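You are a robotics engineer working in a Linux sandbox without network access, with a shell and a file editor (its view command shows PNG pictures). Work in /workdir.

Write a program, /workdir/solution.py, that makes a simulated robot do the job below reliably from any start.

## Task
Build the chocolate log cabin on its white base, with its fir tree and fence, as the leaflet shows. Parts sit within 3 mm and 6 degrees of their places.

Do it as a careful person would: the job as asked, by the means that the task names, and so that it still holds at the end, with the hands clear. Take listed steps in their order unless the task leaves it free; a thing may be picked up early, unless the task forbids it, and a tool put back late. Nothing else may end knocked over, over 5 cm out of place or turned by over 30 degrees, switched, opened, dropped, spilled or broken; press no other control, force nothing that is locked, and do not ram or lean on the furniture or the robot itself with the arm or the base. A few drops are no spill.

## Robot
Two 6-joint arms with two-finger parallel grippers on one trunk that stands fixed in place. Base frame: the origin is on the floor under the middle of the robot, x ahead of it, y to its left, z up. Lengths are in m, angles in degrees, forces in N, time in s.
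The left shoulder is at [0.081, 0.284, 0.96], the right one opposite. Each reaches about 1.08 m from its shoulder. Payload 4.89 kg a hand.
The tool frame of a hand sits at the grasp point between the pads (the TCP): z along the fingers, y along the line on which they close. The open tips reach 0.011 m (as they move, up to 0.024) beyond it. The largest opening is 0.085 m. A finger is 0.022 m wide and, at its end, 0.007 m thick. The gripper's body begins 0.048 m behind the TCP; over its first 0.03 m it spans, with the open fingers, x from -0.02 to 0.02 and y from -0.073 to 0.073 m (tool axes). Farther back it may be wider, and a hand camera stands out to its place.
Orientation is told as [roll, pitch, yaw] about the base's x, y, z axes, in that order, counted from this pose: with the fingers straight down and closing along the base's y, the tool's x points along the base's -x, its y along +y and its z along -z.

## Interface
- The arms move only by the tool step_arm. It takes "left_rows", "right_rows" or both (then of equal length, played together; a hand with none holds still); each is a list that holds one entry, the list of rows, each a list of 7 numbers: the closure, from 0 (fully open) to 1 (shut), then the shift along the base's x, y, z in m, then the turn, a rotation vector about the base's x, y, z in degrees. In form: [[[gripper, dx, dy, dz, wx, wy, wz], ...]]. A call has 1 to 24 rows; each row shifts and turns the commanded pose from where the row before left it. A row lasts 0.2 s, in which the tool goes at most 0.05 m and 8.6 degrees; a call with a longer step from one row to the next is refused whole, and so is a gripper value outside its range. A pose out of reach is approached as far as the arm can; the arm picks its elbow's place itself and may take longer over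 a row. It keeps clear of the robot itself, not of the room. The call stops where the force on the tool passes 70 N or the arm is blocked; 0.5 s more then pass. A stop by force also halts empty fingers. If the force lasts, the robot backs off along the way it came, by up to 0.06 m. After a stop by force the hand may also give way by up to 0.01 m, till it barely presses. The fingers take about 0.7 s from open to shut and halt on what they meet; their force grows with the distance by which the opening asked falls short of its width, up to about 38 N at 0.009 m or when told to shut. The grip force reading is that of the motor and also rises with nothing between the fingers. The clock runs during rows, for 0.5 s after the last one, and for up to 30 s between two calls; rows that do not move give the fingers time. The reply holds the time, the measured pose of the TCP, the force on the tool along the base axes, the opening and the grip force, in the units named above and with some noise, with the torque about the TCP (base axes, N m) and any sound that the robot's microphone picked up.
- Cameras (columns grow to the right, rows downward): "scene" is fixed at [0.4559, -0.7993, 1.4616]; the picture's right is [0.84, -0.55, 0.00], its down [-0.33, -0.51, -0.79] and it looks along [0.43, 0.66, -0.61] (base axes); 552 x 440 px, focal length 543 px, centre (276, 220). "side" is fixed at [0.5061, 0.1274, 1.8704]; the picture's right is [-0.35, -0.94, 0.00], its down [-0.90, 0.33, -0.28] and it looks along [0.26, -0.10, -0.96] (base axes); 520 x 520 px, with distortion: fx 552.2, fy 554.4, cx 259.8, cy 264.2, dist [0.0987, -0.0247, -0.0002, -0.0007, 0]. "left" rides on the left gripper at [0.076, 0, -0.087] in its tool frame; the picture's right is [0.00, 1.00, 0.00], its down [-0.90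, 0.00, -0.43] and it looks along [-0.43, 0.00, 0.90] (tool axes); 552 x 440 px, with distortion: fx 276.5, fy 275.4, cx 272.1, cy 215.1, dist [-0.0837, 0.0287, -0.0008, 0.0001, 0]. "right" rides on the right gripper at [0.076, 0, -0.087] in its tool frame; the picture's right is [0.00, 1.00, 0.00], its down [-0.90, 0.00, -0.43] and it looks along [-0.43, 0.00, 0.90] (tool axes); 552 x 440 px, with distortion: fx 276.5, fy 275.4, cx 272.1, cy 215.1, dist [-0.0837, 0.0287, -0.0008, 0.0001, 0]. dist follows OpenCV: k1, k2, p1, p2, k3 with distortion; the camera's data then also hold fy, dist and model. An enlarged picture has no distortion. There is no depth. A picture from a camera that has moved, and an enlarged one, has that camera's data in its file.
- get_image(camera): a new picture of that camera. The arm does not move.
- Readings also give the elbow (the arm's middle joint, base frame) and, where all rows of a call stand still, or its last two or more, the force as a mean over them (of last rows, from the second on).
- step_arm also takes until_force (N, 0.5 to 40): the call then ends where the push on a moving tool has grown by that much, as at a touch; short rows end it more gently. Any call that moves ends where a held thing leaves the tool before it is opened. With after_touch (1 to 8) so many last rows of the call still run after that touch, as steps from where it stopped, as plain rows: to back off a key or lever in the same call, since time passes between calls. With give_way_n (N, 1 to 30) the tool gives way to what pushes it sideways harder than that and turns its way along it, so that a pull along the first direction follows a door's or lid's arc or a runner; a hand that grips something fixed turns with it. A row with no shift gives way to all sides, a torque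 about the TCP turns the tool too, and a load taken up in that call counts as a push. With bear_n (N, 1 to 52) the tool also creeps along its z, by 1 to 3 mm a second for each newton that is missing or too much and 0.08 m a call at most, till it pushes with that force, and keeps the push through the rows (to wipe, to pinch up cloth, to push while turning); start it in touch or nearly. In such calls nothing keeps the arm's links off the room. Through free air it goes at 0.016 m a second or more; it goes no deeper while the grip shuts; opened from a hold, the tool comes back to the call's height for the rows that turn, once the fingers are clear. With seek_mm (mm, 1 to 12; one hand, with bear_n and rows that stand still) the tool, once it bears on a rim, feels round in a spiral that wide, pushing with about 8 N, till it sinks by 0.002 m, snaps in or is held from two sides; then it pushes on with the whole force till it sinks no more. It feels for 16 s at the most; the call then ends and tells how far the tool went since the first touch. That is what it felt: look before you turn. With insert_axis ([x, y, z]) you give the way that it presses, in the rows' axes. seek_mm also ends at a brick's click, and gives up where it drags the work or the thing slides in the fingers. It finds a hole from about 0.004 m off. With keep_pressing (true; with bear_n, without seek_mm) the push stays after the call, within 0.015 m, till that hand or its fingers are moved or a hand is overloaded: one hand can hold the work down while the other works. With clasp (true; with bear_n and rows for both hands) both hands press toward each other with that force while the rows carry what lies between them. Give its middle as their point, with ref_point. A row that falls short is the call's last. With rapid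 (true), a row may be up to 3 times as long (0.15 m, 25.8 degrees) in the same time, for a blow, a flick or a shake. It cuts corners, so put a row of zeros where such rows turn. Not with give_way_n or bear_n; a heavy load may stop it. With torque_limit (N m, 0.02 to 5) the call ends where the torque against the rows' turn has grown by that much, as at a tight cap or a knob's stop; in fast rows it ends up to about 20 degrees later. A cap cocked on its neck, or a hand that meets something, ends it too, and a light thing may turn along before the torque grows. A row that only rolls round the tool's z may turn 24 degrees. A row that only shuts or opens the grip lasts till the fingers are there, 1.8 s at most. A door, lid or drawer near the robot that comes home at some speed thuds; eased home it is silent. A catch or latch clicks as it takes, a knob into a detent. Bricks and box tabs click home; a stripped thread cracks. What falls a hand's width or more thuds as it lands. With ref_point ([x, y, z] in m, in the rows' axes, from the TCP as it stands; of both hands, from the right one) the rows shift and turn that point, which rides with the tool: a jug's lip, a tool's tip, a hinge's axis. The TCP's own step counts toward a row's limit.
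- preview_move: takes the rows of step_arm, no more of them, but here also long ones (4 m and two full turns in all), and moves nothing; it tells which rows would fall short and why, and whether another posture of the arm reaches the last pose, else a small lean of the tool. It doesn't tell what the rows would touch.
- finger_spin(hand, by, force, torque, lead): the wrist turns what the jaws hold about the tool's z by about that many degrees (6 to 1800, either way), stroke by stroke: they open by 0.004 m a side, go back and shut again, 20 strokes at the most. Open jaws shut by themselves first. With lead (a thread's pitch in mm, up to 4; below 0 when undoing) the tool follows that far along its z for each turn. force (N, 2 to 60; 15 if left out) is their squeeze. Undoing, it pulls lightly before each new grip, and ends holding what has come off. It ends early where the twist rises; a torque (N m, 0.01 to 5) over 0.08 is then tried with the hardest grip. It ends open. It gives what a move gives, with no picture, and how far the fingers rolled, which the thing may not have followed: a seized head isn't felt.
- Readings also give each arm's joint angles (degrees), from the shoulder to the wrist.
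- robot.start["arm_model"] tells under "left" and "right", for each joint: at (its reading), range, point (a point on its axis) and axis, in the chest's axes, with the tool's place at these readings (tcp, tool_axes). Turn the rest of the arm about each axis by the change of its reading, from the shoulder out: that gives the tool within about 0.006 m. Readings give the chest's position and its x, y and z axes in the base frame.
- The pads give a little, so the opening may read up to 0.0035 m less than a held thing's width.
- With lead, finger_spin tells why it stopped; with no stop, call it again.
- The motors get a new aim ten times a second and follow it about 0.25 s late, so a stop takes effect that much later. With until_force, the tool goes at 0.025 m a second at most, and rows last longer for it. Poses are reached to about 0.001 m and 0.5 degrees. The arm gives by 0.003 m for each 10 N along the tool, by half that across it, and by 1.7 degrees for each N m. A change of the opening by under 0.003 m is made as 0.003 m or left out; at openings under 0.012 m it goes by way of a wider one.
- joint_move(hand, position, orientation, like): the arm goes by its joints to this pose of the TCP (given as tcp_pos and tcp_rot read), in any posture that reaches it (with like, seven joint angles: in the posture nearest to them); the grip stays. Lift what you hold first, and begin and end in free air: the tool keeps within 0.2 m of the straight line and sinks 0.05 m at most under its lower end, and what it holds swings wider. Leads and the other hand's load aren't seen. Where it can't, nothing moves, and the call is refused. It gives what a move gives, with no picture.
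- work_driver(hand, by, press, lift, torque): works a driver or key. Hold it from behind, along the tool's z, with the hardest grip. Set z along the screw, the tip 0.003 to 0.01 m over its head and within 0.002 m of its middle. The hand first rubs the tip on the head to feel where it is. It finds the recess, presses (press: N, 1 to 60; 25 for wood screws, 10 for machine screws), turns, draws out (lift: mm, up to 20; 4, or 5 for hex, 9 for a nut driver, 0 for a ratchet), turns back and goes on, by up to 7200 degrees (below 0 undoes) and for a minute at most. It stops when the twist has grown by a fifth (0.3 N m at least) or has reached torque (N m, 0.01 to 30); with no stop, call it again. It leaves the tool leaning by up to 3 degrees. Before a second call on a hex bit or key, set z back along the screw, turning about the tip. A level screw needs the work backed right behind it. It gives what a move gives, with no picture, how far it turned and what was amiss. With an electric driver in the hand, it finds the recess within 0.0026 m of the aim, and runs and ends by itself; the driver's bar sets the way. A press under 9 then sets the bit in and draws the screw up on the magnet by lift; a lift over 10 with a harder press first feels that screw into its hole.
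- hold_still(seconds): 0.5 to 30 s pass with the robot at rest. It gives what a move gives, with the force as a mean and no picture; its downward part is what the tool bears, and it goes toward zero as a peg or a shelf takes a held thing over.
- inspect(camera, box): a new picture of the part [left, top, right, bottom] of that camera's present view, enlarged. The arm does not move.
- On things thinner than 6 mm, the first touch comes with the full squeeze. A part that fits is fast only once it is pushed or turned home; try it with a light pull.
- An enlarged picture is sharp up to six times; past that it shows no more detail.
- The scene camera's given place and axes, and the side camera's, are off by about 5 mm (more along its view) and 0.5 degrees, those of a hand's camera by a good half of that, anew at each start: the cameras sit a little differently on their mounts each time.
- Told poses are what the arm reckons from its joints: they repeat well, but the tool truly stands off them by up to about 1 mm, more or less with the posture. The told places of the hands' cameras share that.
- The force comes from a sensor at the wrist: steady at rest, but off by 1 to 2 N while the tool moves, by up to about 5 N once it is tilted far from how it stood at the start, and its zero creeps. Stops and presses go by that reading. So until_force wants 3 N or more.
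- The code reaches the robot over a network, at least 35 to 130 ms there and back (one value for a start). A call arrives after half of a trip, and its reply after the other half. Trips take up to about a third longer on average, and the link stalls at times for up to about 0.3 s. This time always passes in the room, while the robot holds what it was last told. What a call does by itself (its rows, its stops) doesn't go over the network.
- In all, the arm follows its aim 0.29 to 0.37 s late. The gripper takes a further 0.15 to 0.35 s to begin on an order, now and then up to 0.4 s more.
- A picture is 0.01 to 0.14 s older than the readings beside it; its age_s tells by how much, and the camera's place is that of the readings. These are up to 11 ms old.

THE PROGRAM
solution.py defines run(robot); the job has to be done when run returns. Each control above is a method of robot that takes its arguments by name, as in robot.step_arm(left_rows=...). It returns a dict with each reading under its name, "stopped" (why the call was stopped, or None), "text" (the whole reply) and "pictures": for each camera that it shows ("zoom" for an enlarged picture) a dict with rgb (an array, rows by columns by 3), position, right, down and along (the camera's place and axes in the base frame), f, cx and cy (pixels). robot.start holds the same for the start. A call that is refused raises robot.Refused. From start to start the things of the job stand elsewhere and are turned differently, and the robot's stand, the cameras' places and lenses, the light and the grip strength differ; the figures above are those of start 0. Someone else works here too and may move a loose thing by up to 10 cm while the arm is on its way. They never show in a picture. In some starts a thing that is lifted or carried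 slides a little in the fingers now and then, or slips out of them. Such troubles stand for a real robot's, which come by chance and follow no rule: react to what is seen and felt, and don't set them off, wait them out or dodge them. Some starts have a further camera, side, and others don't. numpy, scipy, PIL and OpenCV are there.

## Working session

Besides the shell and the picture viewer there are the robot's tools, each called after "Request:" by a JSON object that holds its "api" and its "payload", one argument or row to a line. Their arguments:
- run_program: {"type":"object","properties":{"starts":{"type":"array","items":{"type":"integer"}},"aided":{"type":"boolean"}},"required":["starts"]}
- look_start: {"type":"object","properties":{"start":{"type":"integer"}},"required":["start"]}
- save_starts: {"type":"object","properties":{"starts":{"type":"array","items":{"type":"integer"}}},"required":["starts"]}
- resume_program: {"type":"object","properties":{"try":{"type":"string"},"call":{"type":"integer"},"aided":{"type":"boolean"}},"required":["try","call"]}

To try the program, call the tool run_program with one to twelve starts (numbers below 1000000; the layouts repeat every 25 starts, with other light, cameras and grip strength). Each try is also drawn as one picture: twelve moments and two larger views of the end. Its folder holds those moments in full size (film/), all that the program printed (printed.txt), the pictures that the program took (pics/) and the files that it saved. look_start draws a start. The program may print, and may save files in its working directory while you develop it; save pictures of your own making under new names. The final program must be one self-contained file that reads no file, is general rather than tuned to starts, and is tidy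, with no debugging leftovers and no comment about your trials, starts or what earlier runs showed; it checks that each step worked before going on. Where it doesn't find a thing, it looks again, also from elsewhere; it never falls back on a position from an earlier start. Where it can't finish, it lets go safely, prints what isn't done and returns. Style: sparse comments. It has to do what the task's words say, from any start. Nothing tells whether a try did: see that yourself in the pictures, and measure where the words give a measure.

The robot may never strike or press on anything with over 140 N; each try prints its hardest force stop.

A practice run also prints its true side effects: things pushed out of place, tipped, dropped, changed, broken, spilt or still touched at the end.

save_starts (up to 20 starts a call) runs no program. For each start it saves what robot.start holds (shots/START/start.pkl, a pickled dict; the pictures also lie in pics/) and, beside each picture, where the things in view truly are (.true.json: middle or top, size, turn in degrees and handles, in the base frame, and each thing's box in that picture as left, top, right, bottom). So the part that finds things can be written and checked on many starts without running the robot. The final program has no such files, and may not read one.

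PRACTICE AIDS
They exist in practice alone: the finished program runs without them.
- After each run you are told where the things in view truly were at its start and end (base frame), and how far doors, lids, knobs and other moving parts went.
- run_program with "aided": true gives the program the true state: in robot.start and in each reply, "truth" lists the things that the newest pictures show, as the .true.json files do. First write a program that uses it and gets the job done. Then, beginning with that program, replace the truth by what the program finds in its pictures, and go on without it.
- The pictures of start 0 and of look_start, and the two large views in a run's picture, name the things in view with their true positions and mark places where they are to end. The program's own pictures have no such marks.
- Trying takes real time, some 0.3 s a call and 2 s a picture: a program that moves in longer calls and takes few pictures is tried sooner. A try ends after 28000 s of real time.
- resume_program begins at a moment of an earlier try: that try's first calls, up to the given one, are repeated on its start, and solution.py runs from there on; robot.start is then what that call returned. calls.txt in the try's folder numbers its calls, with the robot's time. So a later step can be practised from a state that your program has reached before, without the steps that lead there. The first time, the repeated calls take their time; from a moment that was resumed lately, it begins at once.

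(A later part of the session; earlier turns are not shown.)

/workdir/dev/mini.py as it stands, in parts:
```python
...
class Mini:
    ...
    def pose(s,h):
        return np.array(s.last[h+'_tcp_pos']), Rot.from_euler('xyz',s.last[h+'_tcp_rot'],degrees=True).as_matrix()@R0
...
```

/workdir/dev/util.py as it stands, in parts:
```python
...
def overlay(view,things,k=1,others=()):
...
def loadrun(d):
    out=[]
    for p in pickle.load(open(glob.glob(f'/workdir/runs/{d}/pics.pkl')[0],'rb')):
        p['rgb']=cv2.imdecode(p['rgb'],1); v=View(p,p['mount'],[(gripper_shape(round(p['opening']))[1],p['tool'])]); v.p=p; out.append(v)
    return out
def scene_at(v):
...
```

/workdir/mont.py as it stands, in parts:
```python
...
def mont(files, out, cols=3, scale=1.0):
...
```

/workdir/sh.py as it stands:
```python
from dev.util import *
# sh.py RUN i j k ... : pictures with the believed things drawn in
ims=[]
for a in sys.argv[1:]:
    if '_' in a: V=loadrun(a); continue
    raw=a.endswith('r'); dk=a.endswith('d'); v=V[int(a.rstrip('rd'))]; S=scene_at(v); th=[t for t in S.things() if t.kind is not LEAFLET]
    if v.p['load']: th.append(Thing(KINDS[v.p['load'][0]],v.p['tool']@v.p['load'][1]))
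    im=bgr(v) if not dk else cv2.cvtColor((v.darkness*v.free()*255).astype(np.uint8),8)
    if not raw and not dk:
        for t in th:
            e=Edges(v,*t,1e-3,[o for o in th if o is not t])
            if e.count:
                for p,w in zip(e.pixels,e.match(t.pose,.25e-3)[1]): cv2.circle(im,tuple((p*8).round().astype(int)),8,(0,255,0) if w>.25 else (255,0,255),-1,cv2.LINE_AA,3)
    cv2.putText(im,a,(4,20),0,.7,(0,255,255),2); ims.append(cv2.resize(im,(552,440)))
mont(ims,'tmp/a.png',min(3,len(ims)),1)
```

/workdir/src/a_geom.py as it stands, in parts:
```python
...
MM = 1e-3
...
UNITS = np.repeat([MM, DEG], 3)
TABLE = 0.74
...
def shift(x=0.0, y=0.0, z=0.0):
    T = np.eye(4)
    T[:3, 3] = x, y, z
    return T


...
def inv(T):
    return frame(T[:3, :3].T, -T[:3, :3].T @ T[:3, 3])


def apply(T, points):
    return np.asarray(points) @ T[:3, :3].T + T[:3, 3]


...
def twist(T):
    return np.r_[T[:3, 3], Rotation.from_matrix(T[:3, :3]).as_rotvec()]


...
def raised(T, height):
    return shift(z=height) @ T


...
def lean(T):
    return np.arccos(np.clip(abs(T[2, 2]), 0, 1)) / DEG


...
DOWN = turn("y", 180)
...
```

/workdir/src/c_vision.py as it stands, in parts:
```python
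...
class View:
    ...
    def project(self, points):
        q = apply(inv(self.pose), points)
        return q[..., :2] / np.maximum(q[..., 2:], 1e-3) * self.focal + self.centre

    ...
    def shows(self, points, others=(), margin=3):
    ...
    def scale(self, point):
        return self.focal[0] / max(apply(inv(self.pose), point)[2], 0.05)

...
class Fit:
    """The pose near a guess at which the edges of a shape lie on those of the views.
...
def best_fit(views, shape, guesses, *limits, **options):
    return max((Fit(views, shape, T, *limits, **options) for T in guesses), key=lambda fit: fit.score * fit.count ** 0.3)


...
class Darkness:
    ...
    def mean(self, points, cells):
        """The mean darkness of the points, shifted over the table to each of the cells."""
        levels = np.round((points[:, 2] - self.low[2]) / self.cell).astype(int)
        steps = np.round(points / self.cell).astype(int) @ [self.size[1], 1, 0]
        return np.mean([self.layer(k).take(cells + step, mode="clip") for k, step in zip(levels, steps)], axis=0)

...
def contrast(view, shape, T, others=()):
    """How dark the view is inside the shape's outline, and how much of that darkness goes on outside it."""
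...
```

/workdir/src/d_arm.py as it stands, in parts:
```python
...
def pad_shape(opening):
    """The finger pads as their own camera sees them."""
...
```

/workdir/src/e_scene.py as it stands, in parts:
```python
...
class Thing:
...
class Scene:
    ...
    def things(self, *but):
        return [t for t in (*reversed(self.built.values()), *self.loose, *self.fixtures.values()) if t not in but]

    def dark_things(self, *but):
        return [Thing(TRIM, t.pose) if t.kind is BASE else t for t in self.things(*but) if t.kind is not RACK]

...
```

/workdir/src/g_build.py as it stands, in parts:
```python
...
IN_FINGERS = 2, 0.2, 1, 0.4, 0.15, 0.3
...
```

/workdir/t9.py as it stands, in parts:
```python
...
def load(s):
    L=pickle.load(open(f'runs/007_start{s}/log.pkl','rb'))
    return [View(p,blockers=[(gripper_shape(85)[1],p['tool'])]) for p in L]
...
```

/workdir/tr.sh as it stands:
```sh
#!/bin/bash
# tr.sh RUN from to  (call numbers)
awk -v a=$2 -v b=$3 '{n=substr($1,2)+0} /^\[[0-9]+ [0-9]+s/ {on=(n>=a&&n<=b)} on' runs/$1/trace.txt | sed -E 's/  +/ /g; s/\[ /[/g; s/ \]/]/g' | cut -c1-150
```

```bash
cd /workdir && ./tr.sh 014_start2 345 490 | grep -v -E "fixture|refit"| cut -c1-150; echo; ./tr.sh 014_start0 440 670| grep -v -E "fixture|refit" | cut -c1-150
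```

```text
[346 582s p98] sits 9 [0.45 0.49 0.98 0.17] 1 327 [-0.64 -0.23 0.49 2.17 1.24 -0.17]
[346 582s p98] MOVE gable left 6.49 0 0.0 [905.14 400.75 763.47] to [827.26 54.42 824.96] [0. 0. 1.] 0.0 11.85
[350 594s p99] down [0.06 -0.26 0.21 0.19 -0.12 -0.12] [0.1 0.1 1.]
[354 598s p100] shut 0.25 17.7 [0.2 0.3 1.3] [-0.16 -0. 0.18 0. -0.07 -0.]
[356 601s p100] STOPPED stopped in row 4 (left hand): the held thing left the tool; the commanded pose is now the measured one
[357 603s p100] SLIPPED [905.54 401.89 881.98] 5.2 0.1
[357 603s p100] SETBACK [905.54 401.89 881.98]
[369 624s p105] found gable 0.74 [871.3 395.75 747.34] -87.82 [0. 1. -0.07]
[375 638s p108] study gable [74.5] [871.62 395.67 747.66] [-0. 1. -0.08]
[375 638s p108] MOVE gable left 6.92 0 0.0 [965.07 518.96 762.53] to [827.26 54.42 824.96] [0. 0. 1.] 9.0 11.85
[379 650s p109] down [0.71 0.28 0.02 -0.13 -0.23 0.17] [0.6 -0.5 0.8]
[383 653s p110] shut 0.25 17.8 [0.2 0.1 0.8] [0.12 0. 0.18 0. 0.02 -0.]
[386 659s p111] load [0.49 0.37] [0.14 -0.08 -0.19] [0.91 -0.15 5.99] 12.1 17.4
[389 665s p112] MEASURE 0.36 266 [-0.26 0.04 1.32] 0.38 264 [1.36 0.08 2.04 -0.02 -0.18 -0.05]
[396 676s p113] above [0.59 -0.72 10.97 -0.21 0.4 0.3] [0.2 0.4 -0.5]
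[397 678s p113] touch [-0.25 0.15 0.85 -0.11 -0.1 -0.12] [0.5 0. 1.7]
[401 681s p115] sits 10 [0.42 0.47 0.83 0.13] 1 225 [0.75 -0. -1.46 -0.06 -0.28 0.01]
[401 681s p115] MOVE gable left 47.14 0 0.0 [871.62 395.67 747.66] to [768.31 -165.58 792.35] [-1. -0. 0.] 36.0 45.9
[405 695s p116] down [-0.6 -0.31 -0.34 0.2 -0.07 0.18] [1.6 -0.3 1.5]
[409 699s p117] shut -0.7 16.3 [1.6 0.2 3.2] [0.87 -0. -0.39 0. 0.24 -0.]
[413 710s p118] load [0.49 0.26] [0.18 0.11 0.38] [2.89 0.16 3.88] 45.2 16.1
[416 716s p119] MEASURE 0.41 315 [-0.43 -0.12 1.56] 0.32 148 [1.43 0.1 -1.77 -0.22 -0.4 0.4]
[423 729s p120] above [-15.19 -0.58 -0.45 -0.01 -0. 0.05] [1.4 -0.9 0.2]
[424 731s p120] touch [-5.32 -0.21 0.19 -0.01 -0.01 -0.45] [2.1 -1.2 1.7]
[428 739s p121] MEASURE 0.38 313 [-0.34 0.19 0.36] 0.38 153 [-0.16 0.12 1.3 -0.26 0.03 0.56]
[435 752s p122] above [-15.38 0.23 -0.12 0.33 -0.3 -0.12] [1.8 -0.5 0.8]
[436 754s p122] touch [-3.73 -0.41 -0.29 -0.23 0.18 -0.23] [1.6 -0.7 1.9]
[440 762s p123] MEASURE 0.38 314 [-0.57 0.09 0.09] 0.42 153 [-0.06 0.04 0.03 -0.06 0.12 0.28]
[447 774s p124] above [-15.55 0.25 -0.2 -0.13 -0.1 0.09] [1.8 -0.5 0.3]
[448 776s p124] touch [-5.58 -0.06 -0.32 -0.13 -0.1 -0.01] [2.1 -0.3 1.4]
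[452 784s p125] MEASURE 0.38 314 [-0.56 0.11 0.36] 0.42 171 [-1.29 0.02 2.84 -0.09 0.42 0.1]
[459 798s p126] above [-15.4 -0.51 0.87 0.14 0.08 -0.09] [1.5 -1. 0.7]
[460 800s p126] touch [-1.9 -0.07 -1.03 -0.36 0.08 -0.09] [1.7 -0.5 1.2]
[470 825s p129] study gable [17.81] [765.3 -151.67 791.45] [-1. -0. -0.01]
[470 825s p129] SETBACK [767.29 -151.79 792.05]
[481 841s p134] sits 11 [0.14 0.15 0.78 0.22] 4 1025 [-1.02 -0.82 -0.21 -0.14 -0.22 -0.81]
[481 841s p134] found gable 0.64 [763.84 -161.77 777.91] 92.77 [0.86 -0. -0.51]
[487 858s p137] study gable [67.21] [763.42 -162.3 778.55] [0.86 -0. -0.52]
[487 858s p137] MOVE gable right 31.88 0 0.0 [763.42 -162.3 778.55] to [768.35 -166.37 791.43] [1. 0. 0.] 27.0 17.8

[441 802s p115] above [-0.11 0.15 11.14 0.2 -0.24 -0.46] [1.3 0.8 -1.1]
[442 804s p115] touch [0.01 -0.46 0.92 0.29 0.36 0.06] [1.4 1. 0.5]
[446 808s p117] sits 10 [0.37 0.37 0.96 0.12] 1 225 [-0.14 -0.29 -0.12 0.06 -0.34 0.75]
[446 808s p117] MOVE gable left 10.16 0 0.0 [980.28 278.91 762.4] to [835.08 -143.43 824.27] [0. 0. 1.] 27.0 11.85
[451 822s p118] down [0.22 0.12 -0.2 -0.05 -0.07 0.43] [-0.3 -0.5 -0.3]
[454 825s p119] shut 0.15 22.8 [-0.1 0. 0.3] [0.03 -0. 0.15 -0. -0.1 0.]
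[457 831s p120] load [0.5 0.42] [-0.1 -0.04 -0.55] [-1.48 -0.13 3.98] 12.0 22.5
[458 835s p120] STOPPED stopped in row 15 (left hand): the held thing left the tool; the commanded pose is now the measured one
[458 835s p120] TEXT heard: thud
[459 836s p120] SLIPPED [746.21 96.8 897.87] 4.8 0.1
[459 836s p120] SETBACK [746.21 96.8 897.87]
[471 858s p125] found gable 0.67 [797.93 70.83 747.67] -163.93 [-0. 1. -0.07]
[477 872s p128] study gable [72.53] [797.91 71.14 748.01] [-0. 1. -0.06]
[477 872s p128] MOVE gable left 46.77 0 0.0 [797.91 71.14 748.01] to [750.37 -27.65 792.83] [1. 0. 0.] 36.0 45.9
[482 891s p129] down [-0.21 0.71 -0.07 -0.03 -0.23 -0.11] [-2.2 1.3 2.9]
[488 896s p130] shut -0.7 20.9 [-2.9 1.1 4.] [0.44 -0. -0.96 -0. 0.03 -0.]
[492 906s p131] load [0.45 0.21] [-0.59 -0.12 1.33] [1.67 -0.08 5.02] 45.2 20.4
[495 910s p132] MEASURE 0.31 305 [-0.4 0.27 0.63] 0.35 104 [0.86 0.02 -1.28 -0.04 -1.2 0.03]
[502 922s p133] above [14.82 -0.08 -0.18 -0.18 0.03 0.43] [-1.2 0.7 0.4]
[503 924s p133] touch [4.59 0.02 0.05 -0.19 0.2 -0.27] [-1.3 0.7 2.3]
[507 930s p134] MEASURE 0.33 299 [-0.33 0.21 0.47] 0.34 105 [-0. 0.02 0.05 -0.05 0.29 -0.01]
[514 942s p135] above [15.44 -0.11 -0.47 -0.03 -0.09 -0.06] [-1.7 0.5 0.4]
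[515 944s p135] touch [4.79 -0.35 0.18 0.09 -0.25 0.34] [-1.5 0.6 1.5]
[519 950s p136] MEASURE 0.32 302 [0.15 0.43 0.17] 0.36 113 [2.01 -0. 3.13 0.01 0.7 -0.06]
[526 961s p137] above [16.06 -0.83 0.42 0.06 -0.21 0.04] [-1.6 0.8 0.5]
[527 963s p137] touch [5.14 -0.04 0.12 -0.41 0.04 0.54] [-1.2 0.5 1.8]
[531 970s p138] MEASURE 0.31 300 [-0.53 0.3 0.94] 0.32 114 [-1.13 0.01 0.68 0.07 2.2 -0.03]
[538 981s p139] above [16.09 0.03 0.39 0.24 -0.21 -0.06] [-1. 0.6 0.7]
[539 983s p139] touch [5.29 -0.88 -0.49 0.14 -0.21 -0.06] [-1.6 1. 1.7]
[543 990s p140] MEASURE 0.32 306 [-0.34 0.15 0.51] 0.36 113 [1.09 0. -0.54 0.01 -1.81 -0.04]
[550 1001s p141] above [15.26 -0.14 0.21 0.19 -0.1 0.25] [-1.8 0.5 0.7]
[551 1003s p141] touch [5.14 0.24 0.35 0.13 -0.02 0.25] [-1.4 0.5 1.5]
[555 1009s p142] MEASURE 0.34 305 [0.47 0.42 -0.79] 0.35 113 [-0.06 0. -0.3 -0.03 0.07 -0.04]
[562 1020s p143] above [15.24 0.1 0.25 -0.06 -0.18 -0.22] [-1.8 0.5 0.3]
[563 1022s p143] touch [3.48 -0.03 -0.44 0.02 -0.02 0.08] [-1.8 1.3 0.1]
[566 1026s p144] load [0.43 0.45] [-0.73 -0.31 2.68] [-1.05 -0.31 3.18] 45.2 20.5
[569 1031s p145] MEASURE 0.32 305 [0.26 0.52 -0.91] 0.35 113 [-0.13 0.02 -0.2 -0.06 0.14 -0.02]
[576 1042s p146] above [15.46 0.24 0.27 -0.2 0.03 -0.26] [-1.2 0.6 1.]
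[577 1044s p146] touch [5.71 -0.2 -0.31 0.32 -0.13 0.54] [-0.6 0.1 1.8]
[581 1050s p147] MEASURE 0.32 301 [-0.11 0.33 0.93] 0.35 113 [-0.01 0.02 0.19 -0.05 0.33 -0.02]
[588 1062s p148] above [15.03 0. -0.77 0.12 -0.24 0.11] [-1.1 0.7 0.4]
[589 1064s p148] touch [4.88 0.39 -0.39 0.18 -0.32 0.21] [-1.1 0.1 0.3]
[593 1070s p149] MEASURE 0.32 301 [-0.25 0.21 0.88] 0.34 115 [-0.52 0.02 1.03 -0.05 3.76 0.07]
[600 1081s p150] above [16.01 -0.52 0.21 -0.19 0.15 0.14] [-1.6 1. 1.1]
[601 1083s p150] touch [2.27 0.24 -0.25 0.2 -0.08 -0.16] [-1.3 1. 1.9]
[605 1090s p151] MEASURE 0.32 306 [-0.28 0.28 0.43] 0.34 113 [-0.11 0.03 -0.02 -0.07 0.39 0.06]
[612 1101s p152] above [15.81 0.5 0.02 -0.23 0.13 -0.15] [-1.3 -0.3 0.3]
[613 1103s p152] touch [4.79 -0.07 -0.42 0.37 -0.09 -0.05] [-1.2 1. 1.1]
[617 1110s p153] MEASURE 0.3 306 [0.03 0.21 0.87] 0.35 113 [-0.14 0.03 0.04 -0.08 0.66 0.05]
[624 1121s p154] above [15.75 -0.49 -0.48 0.13 -0.27 0.3] [-1.5 0.7 1.]
[625 1123s p154] touch [3.94 -0.05 -0.35 -0. -0.35 -0.1] [-0.6 1.5 1.3]
[629 1130s p155] MEASURE 0.31 308 [0.05 0.21 0.09] 0.34 113 [-0.3 0.01 -0.34 -0.07 0.26 0.06]
[636 1141s p156] above [15.53 -0.67 0.3 -0.16 -0.14 0.04] [-1.4 1. 0.9]
[637 1143s p156] touch [2.58 0.4 0.03 -0.13 -0.06 0.24] [-1.7 0.4 1.6]
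[644 1156s p156] above [-0.76 15.33 -1.4 -0.03 -0.08 0.09] [-1.6 1. 1.3]
[645 1158s p156] touch [-0.29 0.36 -0.48 -0.01 0.31 -0.44] [-1.5 0.4 2.9]
[647 1162s p156] SETBACK [750.37 -27.65 792.83]
[668 1210s p164] study gable [71.37] [801.25 73.17 748.07] [0. 1. -0.07]
[668 1210s p164] MOVE gable left 46.87 0 0.0 [801.25 73.17 748.07] to [749.75 -27.66 792.29] [1. 0. 0.] 36.0 45.9
```

```bash
cd /workdir && python sh.py 014_start1 153r 154r 014_start17 166r 014_start0 132r 133 014_start2 127r; ls runs/014_start0 runs/014_start0/film | head -40; grep -n "^50[0-6]" runs/014_start1/calls.txt | cut -c1-200
```

```text
runs/014_start0:
calls.txt
film
film.png
pics
pics.pkl
printed.txt
solution.py
trace.txt

runs/014_start0/film:
00_0s.png
01_74s.png
02_212s.png
03_422s.png
04_822s.png
05_1127s.png
06_1546s.png
07_2111s.png
08_2881s.png
09_3364s.png
10_3926s.png
11_4555s.png
500:500 894.4 s inspect
501:501 900.0 s step_arm
502:502 901.9 s step_arm
503:503 903.2 s step_arm
504:504 904.6 s step_arm
505:505 908.4 s step_arm
506:506 910.3 s step_arm
```

View /workdir/tmp/a.png

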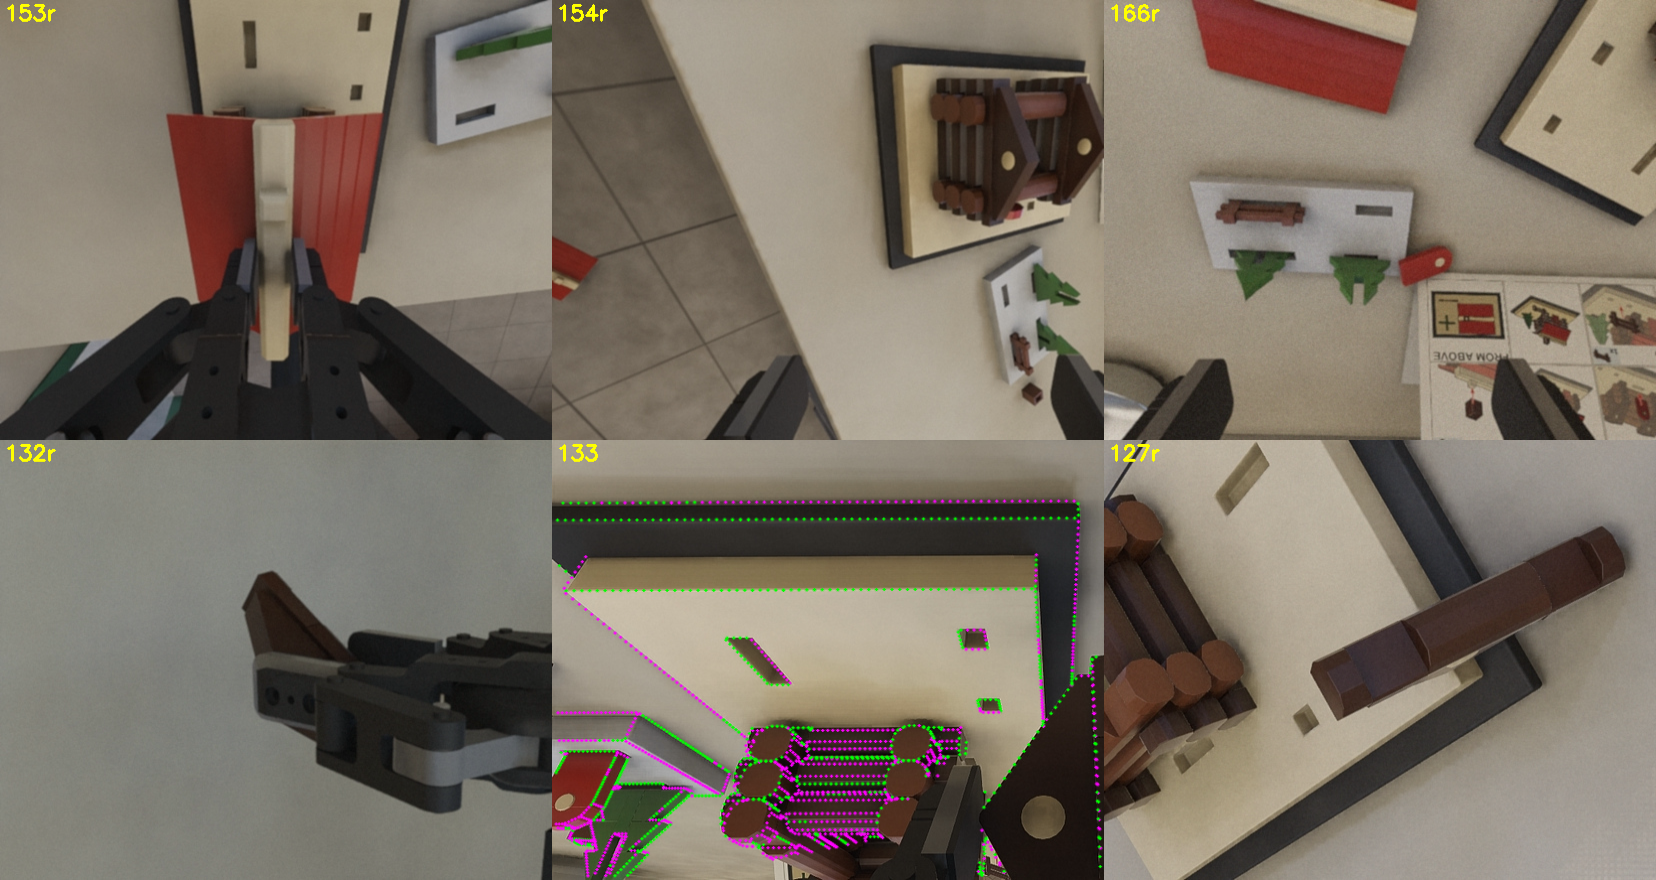

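```bash
cd /workdir && cat > t30.py <<'E'
from dev.util import *
V=loadrun('014_start17'); print(V[103].p['truth'][:2] if isinstance(V[103].p['truth'],list) else V[103].p['truth'])
for r in sys.argv[1:]:
    V=loadrun(r); print(r)
    for i,v in enumerate(V):
        if v.p['load'] and v.p['truth']:
            k=KINDS[v.p['load'][0]]; T=v.p['tool']@v.p['load'][1]; c=apply(T,k.corners); m=(c.min(0)+c.max(0))/2
            tr=[t for t in v.p['truth'] if 'middle' in t or 'centre' in t]
            if not tr: continue
            key='middle' if 'middle' in tr[0] else 'centre'
            t=min(tr,key=lambda t:np.linalg.norm(np.array(t[key])-m))
            if 'log' not in k.name: print(' ',i,k.name,t['name'],(np.array(t[key])-m)/MM)
        if i>146: break
E
python t30.py 014_start17 014_start2 | cut -c1-600
```

```text
[{'name': 'showpiece base', 'centre': [0.788, -0.176, 0.76], 'size': [0.26, 0.18, 0.039], 'yaw': -22.0, 'tilt': 0, 'foot_top_z': [0.74, 0.779]}, {'name': 'long chocolate log', 'centre': [0.752, -0.179, 0.779], 'size': [0.129, 0.018, 0.018], 'yaw': 159.0, 'tilt': 0, 'foot_top_z': [0.771, 0.788]}]
014_start17
  102 gable chocolate gable [-0.67 -1.   -4.  ]
  104 gable chocolate gable [ 0.56  0.98 -6.86]
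  106 gable chocolate gable [-0.06  0.4   0.52]
  126 gable chocolate gable [-0.27  0.59 -0.29]
  128 gable chocolate gable [-0.72 -0.59 -2.87]
  130 gable chocolate gable [-0.03  0.54  0.26]
  135 door chocolate door piece [ 1.05 -1.03  0.07]
  137 door chocolate door piece [ 1.83 -0.03  0.14]
  139 door chocolate door piece [3.25 0.51 0.16]
  141 door chocolate door piece [ 0.57 -0.19  0.34]
014_start2
  111 gable chocolate gable [-0.4  -0.35  0.82]
  113 gable chocolate gable [ 0.62 -0.53 -1.66]
  118 gable chocolate gable [-2.2  -0.24  0.06]
  120 gable chocolate gable [-0.37 -0.47 -1.02]
  122 gable chocolate gable [-1.37  0.16 -0.19]
  124 gable chocolate gable [ 1.14  0.18 -1.58]
  126 gable chocolate gable [-1.37 -0.64 -2.29]
  140 gable chocolate gable [-1.16 -0.6   0.54]
  142 gable chocolate gable [-1.52  1.2  -0.84]
  144 gable chocolate gable [-0.96  1.27 -0.42]
  146 gable chocolate gable [-0.59  1.22 -0.61]
```

```bash
cd /workdir && cat > t30.py <<'E'
from dev.util import *
for r in sys.argv[1:]:
    P=pickle.load(open(f'runs/{r}/pics.pkl','rb')); print(r); cur=None; out=[]
    clock={int(l.split()[0]):float(l.split()[1]) for l in open(f'runs/{r}/calls.txt') if l[0].isdigit()}
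    for i,p in enumerate(P):
        if p['load'] and p['truth']:
            k=KINDS[p['load'][0]]
            if cur is None: cur=[k.name,p['load'][1],clock[P[i-1]['n']],[]]; out.append(cur)
            T=p['tool']@cur[1]; c=apply(T,k.corners); m=(c.min(0)+c.max(0))/2
            t=min([t for t in p['truth'] if 'centre' in t],key=lambda t:np.linalg.norm(np.array(t['centre'])-m))
            cur[3].append((clock[p['n']]-cur[2],(t['centre'][2]-m[2])/MM,t['tilt']))
        elif len([1 for n,T,b in p['things']])>=21 : cur=None
    n=0
    for name,_,_,L in out:
        if min(z for _,z,_ in L)<-2: print('  ',name,' '.join(f'{t:.0f}s:{z:.0f}/{tl}' for t,z,tl in L[:9]))
        else: n+=1
    print('   steady',n,'total secs',round(sum(L[-1][0] for *_,L in out if min(z for _,z,_ in L)>=-2)))
E
python t30.py $(ls runs | grep -E "^01[1-4]") | cut -c1-160
```

```text
011_start1
   short log 6s:-3/0 13s:-2/1 13s:-2/1
   steady 7 total secs 68
011_start2
   steady 13 total secs 133
011_start5
   long log 4s:-0/0 7s:-0/1 7s:-0/1 37s:-3/0 40s:-3/0 40s:-3/0 66s:-0/0 69s:0/0 69s:0/0
   lower tree half 4s:-4/0 8s:14/0 8s:14/0
   upper tree half 5s:-3/0 9s:6/0 9s:6/0
   fence 7s:-3/0 11s:0/0 11s:0/0
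   steady 7 total secs 71
011_start7
   lower tree half 7s:-4/0 11s:14/0 12s:14/0
   upper tree half 6s:-3/0 11s:6/0 11s:6/0
   steady 16 total secs 186
012_start17
   steady 0 total secs 0
012_start18
   gable 7s:-0/0 10s:-4/0 10s:-4/0
   lower tree half 5s:-4/0 9s:15/0 9s:14/0
   upper tree half 7s:-21/0 12s:1/0 12s:1/0
   fence 6s:-4/0 10s:0/0 10s:0/0
   steady 16 total secs 174
012_start8
   lower tree half 4s:-4/0 13s:15/0 14s:15/0
   upper tree half 6s:-3/0 10s:-0/0 10s:-0/0
   fence 4s:-3/0 8s:1/0 8s:1/0
   steady 16 total secs 166
012_start9
   steady 13 total secs 145
013_start0
   gable 7s:0/0 10s:-5/1
   steady 18 total secs 245
013_start1
   lower tree half 6s:-23/0 18s:-17/0 18s:-17/0 23s:-18/0 23s:-18/0 29s:-18/0 30s:-17/0
   steady 16 total secs 157
013_start17
   steady 0 total secs 0
013_start2
   long log 5s:-0/1 14s:-2/1
   roof 5s:0/0 12s:-4/1 13s:-4/1
   lower tree half 4s:-3/0 13s:13/0 13s:13/0 19s:13/0 19s:12/0 24s:12/0 25s:12/0 30s:12/0 31s:11/0
   steady 16 total secs 172
013_start20
   lower tree half 4s:-4/0 12s:15/0 12s:14/0
   upper tree half 6s:-3/0 10s:-1/0 10s:-1/0
   fence 7s:-3/0 16s:1/0 16s:1/0
   steady 12 total secs 218
013_start23
   long log 5s:-1/0 9s:-1/1 9s:-1/1 34s:-0/0 37s:-0/1 37s:-0/1 70s:-1/0 74s:-2/1 74s:-2/1
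   lower tree half 5s:-24/0 16s:14/0 16s:13/0
   upper tree half 6s:-23/0 10s:-2/0 10s:-2/0
   fence 4s:-6/0 11s:1/0 11s:1/0
   steady 7 total secs 71
013_start4
   lower tree half 5s:-21/0 9s:14/0 9s:15/0
   upper tree half 5s:-21/0 9s:-0/0 9s:-0/0
   fence 6s:-3/0 10s:1/0 10s:1/0
   steady 15 total secs 172
013_start9
   lower tree half 7s:-2/0 15s:16/0 15s:16/0
   steady 19 total secs 211
014_start0
   long log 19s:-1/0 42s:-4/1 70s:-3/1
   gable 12s:-2/1 27s:-2/1 52s:-5/1
   gable 15s:-1/90 26s:-1/90 46s:-0/90 66s:-5/90 85s:-5/90 105s:-4/90 125s:-5/91 135s:-5/91 146s:-5/91
   gable 11s:0/90 23s:0/90 42s:-1/90 62s:0/90 82s:-6/90 103s:-5/91 123s:-6/91 133s:-6/91 146s:-5/90
   gable 12s:-0/90 24s:-1/90 43s:-1/90 63s:-0/90 82s:-1/90 101s:-0/90 118s:-0/90 129s:-0/90 140s:0/90
   gable 12s:-1/90 25s:-0/90 46s:-1/90 66s:-0/90 84s:-0/90 104s:-1/91 124s:0/90 134s:0/90 147s:-0/90
   gable 15s:-0/94 31s:-12/153
   gable 9s:-1/90 26s:-1/90 51s:-2/91 76s:-2/91 102s:-3/95
   steady 16 total secs 1844
014_start1
   steady 14 total secs 259
014_start17
   gable 12s:-4/1 27s:-9/0 48s:-9/1
   gable 13s:-0/0 31s:-4/4 57s:-3/1
   steady 12 total secs 272
014_start2
   long log 9s:-2/0 23s:-4/0
   gable 10s:1/0 22s:-4/0
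   gable 15s:0/90 29s:-0/90 52s:-1/91 75s:-2/91 98s:-5/93
   steady 10 total secs 282
```

```bash
cd /workdir && cat > t31.py <<'E'
from dev.util import *
for r in ['013_start0','013_start1','013_start2','013_start4']:
    P=pickle.load(open(f'runs/{r}/pics.pkl','rb')); print(r); n=0
    for i,p in enumerate(P):
        if p['load'] and p['truth'] and 'lower' in p['load'][0] and n<3:
            n+=1
            k=KINDS[p['load'][0]];T=p['tool']@p['load'][1]; c=apply(T,k.corners); m=(c.min(0)+c.max(0))/2
            print(' ',i,'tilt',round(lean(p['tool'])),[(t['name'][:18],np.round((t['centre']-m)/MM).tolist(),t['tilt']) for t in p['truth'] if 'tree' in t['name'] and np.linalg.norm(t['centre']-m)<.05])
E
python t31.py | cut -c1-200
```

```text
013_start0
  150 tilt 0 []
  151 tilt 1 []
  152 tilt 1 []
013_start1
  149 tilt 9 []
  150 tilt 9 []
  151 tilt 9 []
013_start2
  157 tilt 0 []
  158 tilt 2 []
  159 tilt 2 []
013_start4
  146 tilt 1 []
  147 tilt 0 []
  148 tilt 0 []
```

```bash
cd /workdir && sed -i "s/'tree' in t\['name'\] and //" t31.py && python t31.py | cut -c1-200; python sh.py 013_start0 150 013_start1 149 013_start2 157 013_start4 146 014_start17 126 102
```

```text
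013_start0
  150 tilt 0 []
  151 tilt 1 []
  152 tilt 1 []
013_start1
  149 tilt 9 []
  150 tilt 9 []
  151 tilt 9 []
013_start2
  157 tilt 0 []
  158 tilt 2 []
  159 tilt 2 []
013_start4
  146 tilt 1 []
  147 tilt 0 []
  148 tilt 0 []
```

View /workdir/tmp/a.png

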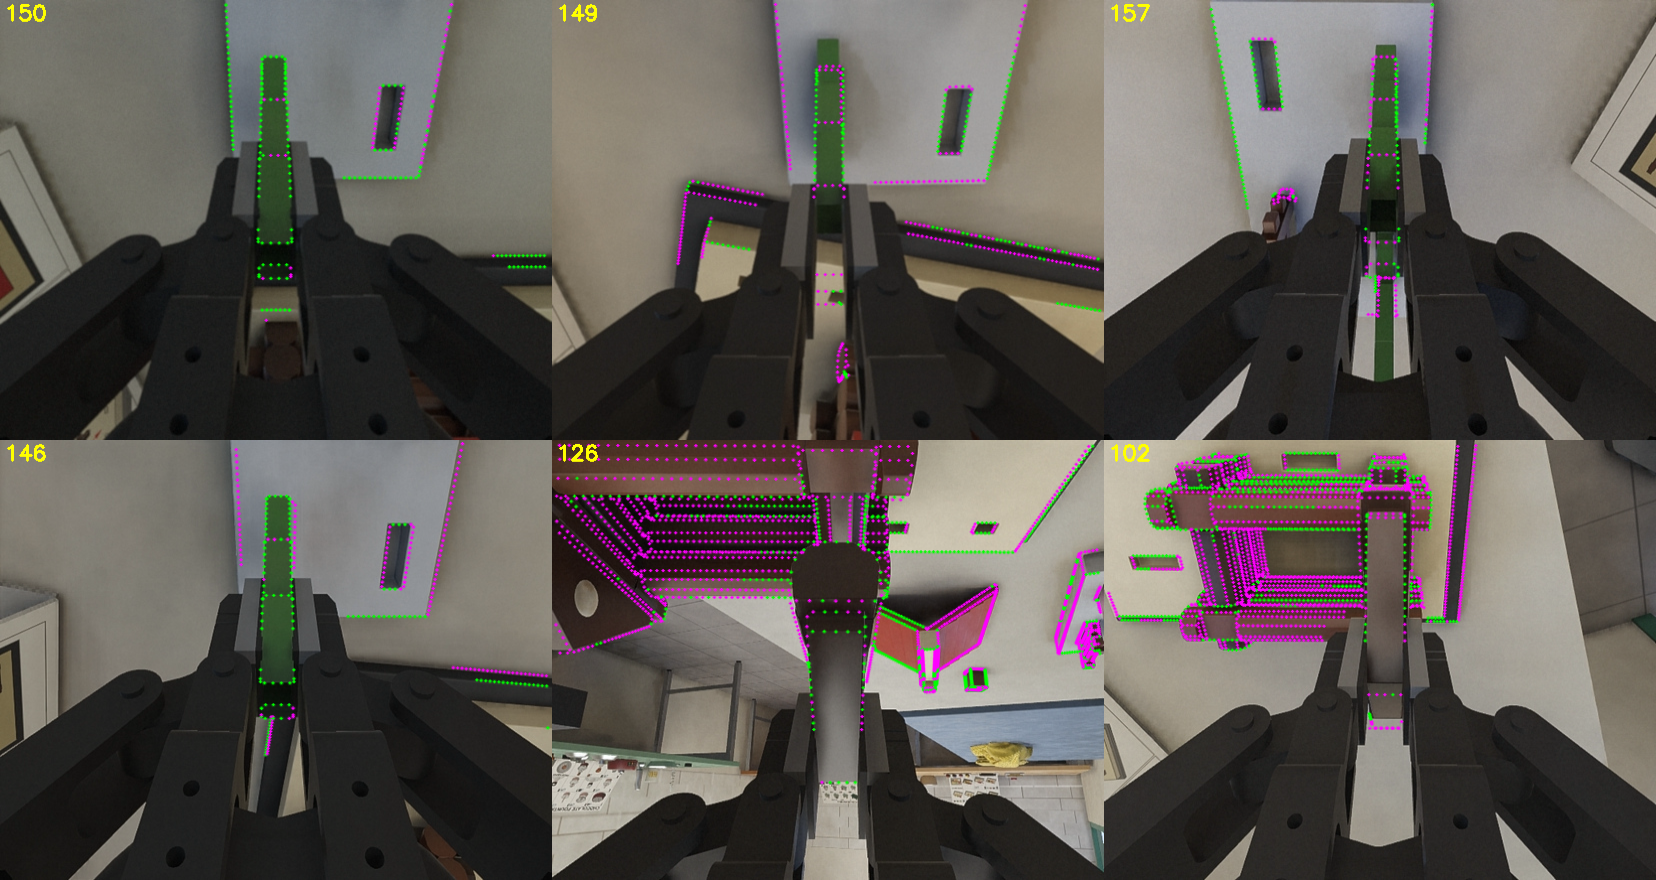

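```bash
cd /workdir && cat > t32.py <<'E'
from dev.util import *
ims=[]
for r,i in [('014_start17',103),('014_start2',112),('014_start17',45),('014_start0',132)]:
    V=loadrun(r); v=V[i]; prev=V[i-1].p
    side=1 if prev['cam']=='right' else -1
    tool=shift(0.74,-0.1*side,TABLE+.14)@DOWN; k=KINDS[prev['load'][0]]; held=Thing(k,tool@prev['load'][1])
    f=Fit([v],pad_shape(prev['opening']),tool,(1.5,.5,1.5,.1,.1,.1),4*MM,[held]); print(f.score,twist(inv(tool)@f.pose)/UNITS)
    im=overlay(v,[(pad_shape(prev['opening']),f.pose)],3,[held]); c=(v.project(f.pose[:3,3])*3).astype(int)
    im=(255*(im/255.)**.6).astype(np.uint8)
    ims.append(im[c[1]-200:c[1]+200,c[0]-280:c[0]+280])
mont(ims,'tmp/a.png',2,1)
E
python t32.py
```

```text
0.3321471709086332 [ 0.09  0.1   1.6  -0.01 -0.    0.  ]
0.32190238082869016 [-0.42  0.11  0.49 -0.01 -0.01  0.02]
0.32006170539180295 [ 0.73  0.24  0.82 -0.   -0.02  0.01]
0.31322782869972987 [ 0.45  0.53 -0.16  0.02 -0.04  0.04]
```

View /workdir/tmp/a.png

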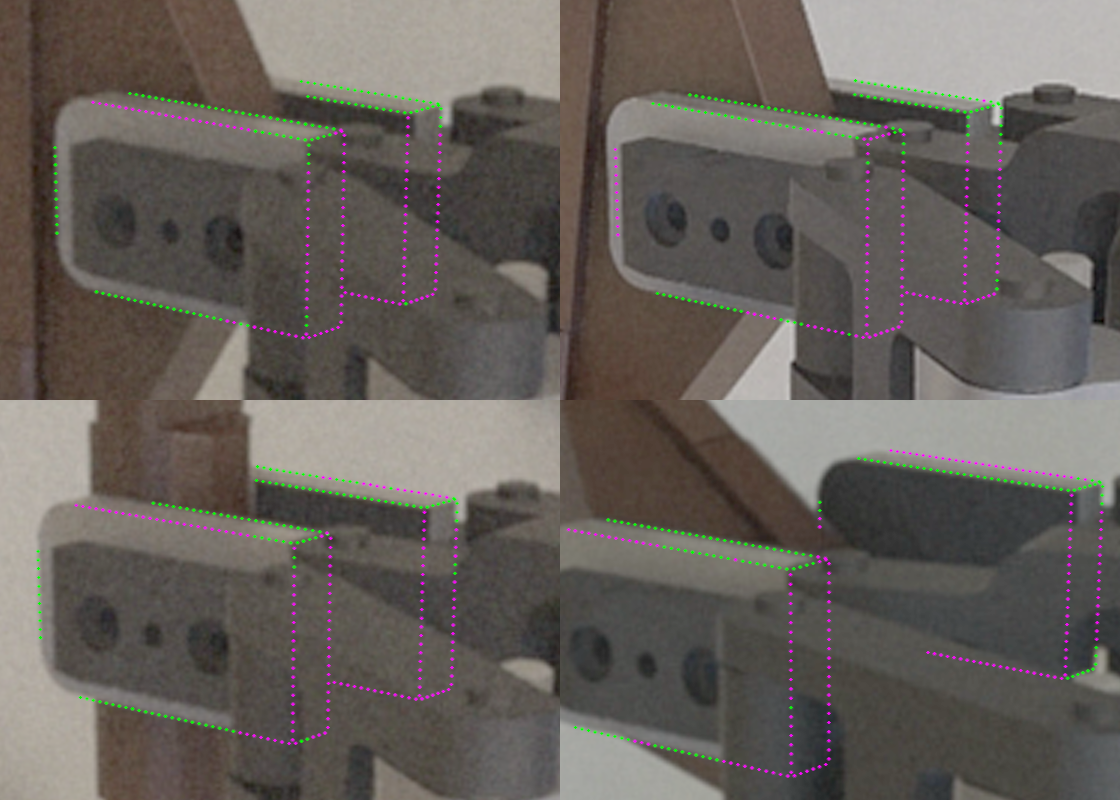

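```bash
cd /workdir && grep -h " gone " runs/01[1-4]*/trace.txt | sed -E 's/^\[[^]]*\] +//; s/\[.*//' | sort | uniq -c | sort -rn | head -20; cat > t33.py <<'E'
from dev.util import *
ims=[]
for r,i,name in [('014_start17',113,'roof'),('014_start17',146,'upper tree half'),('014_start1',36,'upper tree half'),('014_start1',43,'door')]:
    V=loadrun(r); views=V[i-4:i+1]; S=scene_at(V[i]); part=[t for t in S.loose if t.kind.name==name][0]; kind,T=part; others=S.things(part)
    worth=[v.shows(apply(T,kind.dark_points),others).mean()**3*v.scale(part.middle) for v in views]
    print(r,name)
    for k in np.argsort(worth)[::-1][:3]:
        v=views[k]
        if worth[k]<.3*max(worth): continue
        f=Fit([v],kind,T,(1.5,1.5,1,.3,.3,.5),2.4*MM,others); print('  ',k,round(worth[k]),round(f.score,2),f.count,np.round(contrast(v,kind,f.pose,S.dark_things(part)),2))
    v=views[np.argmax(worth)]; ims.append(overlay(v,[part],1,others))
V=loadrun('014_start17'); ims+= [bgr(V[78]),bgr(V[107])]
mont([cv2.resize(i,(460,367)) for i in ims],'tmp/a.png',3,1)
E
python t33.py
```

```text
      2 gone short log 0.45 
      2 gone short log 0.44 
      2 gone short log 0.01 
      2 gone roof 0.31 
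      1 gone upper tree half 0.47 
      1 gone upper tree half 0.13 
      1 gone upper tree half 0.01 
      1 gone short log 0.46 
      1 gone short log -0.19 
      1 gone short log -0.13 
      1 gone short log -0.01 
      1 gone roof 0.49 
      1 gone roof 0.48 
      1 gone roof 0.4 
      1 gone roof 0.37 
      1 gone lower tree half -0.07 
      1 gone long log 0.0 
      1 gone long log -0.06 
      1 gone gable 0.05 
      1 gone gable -0.06 
014_start17 roof
   4 679 0.55 452 [0.73 0.49]
014_start17 upper tree half
   4 256 0.45 163 [0.8  0.35]
014_start1 upper tree half
   0 744 0.19 222 [0.54 0.37]
014_start1 door
   0 388 0.62 128 [0.62 0.44]
```

View /workdir/tmp/a.png

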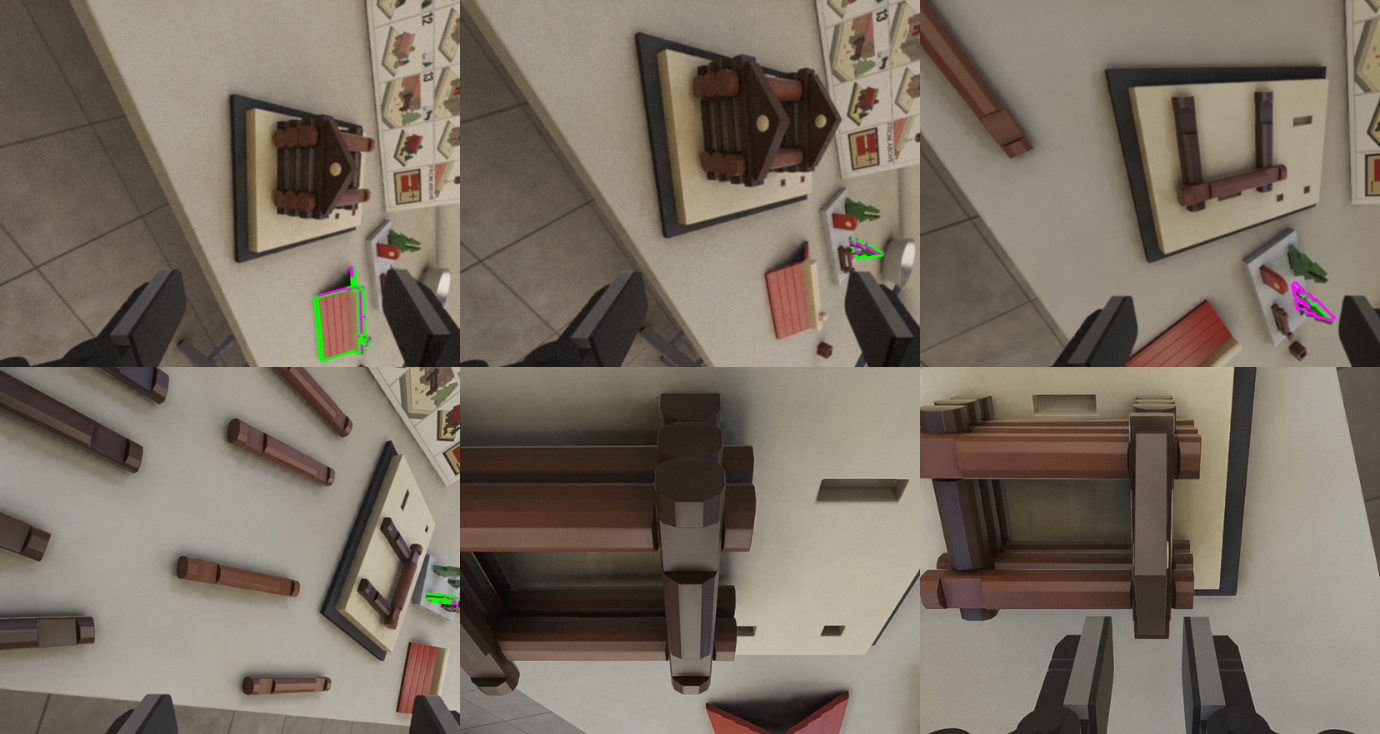

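```bash
cd /workdir && cat > t34.py <<'E'
from dev.util import *
V=loadrun('014_start17'); v=V[126]; k=KINDS[v.p['load'][0]]; T=v.p['tool']@v.p['load'][1]
here, below = (best_fit([v], k, [raised(T, -down * MM) for down in slides], IN_FINGERS, 3 * MM, about=v.p['tool']) for slides in ([0], range(6, 40, 4)))
for f in here,below: print(f.score,f.count,twist(inv(T)@f.pose)/UNITS)
ims=[(255*(overlay(v,[(k,f.pose)],2)[100:800,350:750]/255.)**.6).astype(np.uint8) for f in (here,below)]
mont(ims,'tmp/a.png',2,1)
E
python t34.py; grep -h " load " runs/01[34]*/trace.txt | wc -l
```

```text
0.28671422538835073 115 [-0.05 -0.   -0.14  0.01  0.02  0.05]
0.48409426245506726 121 [ 0.65 -0.34 -3.46 -0.24  0.01  0.18]
362
```

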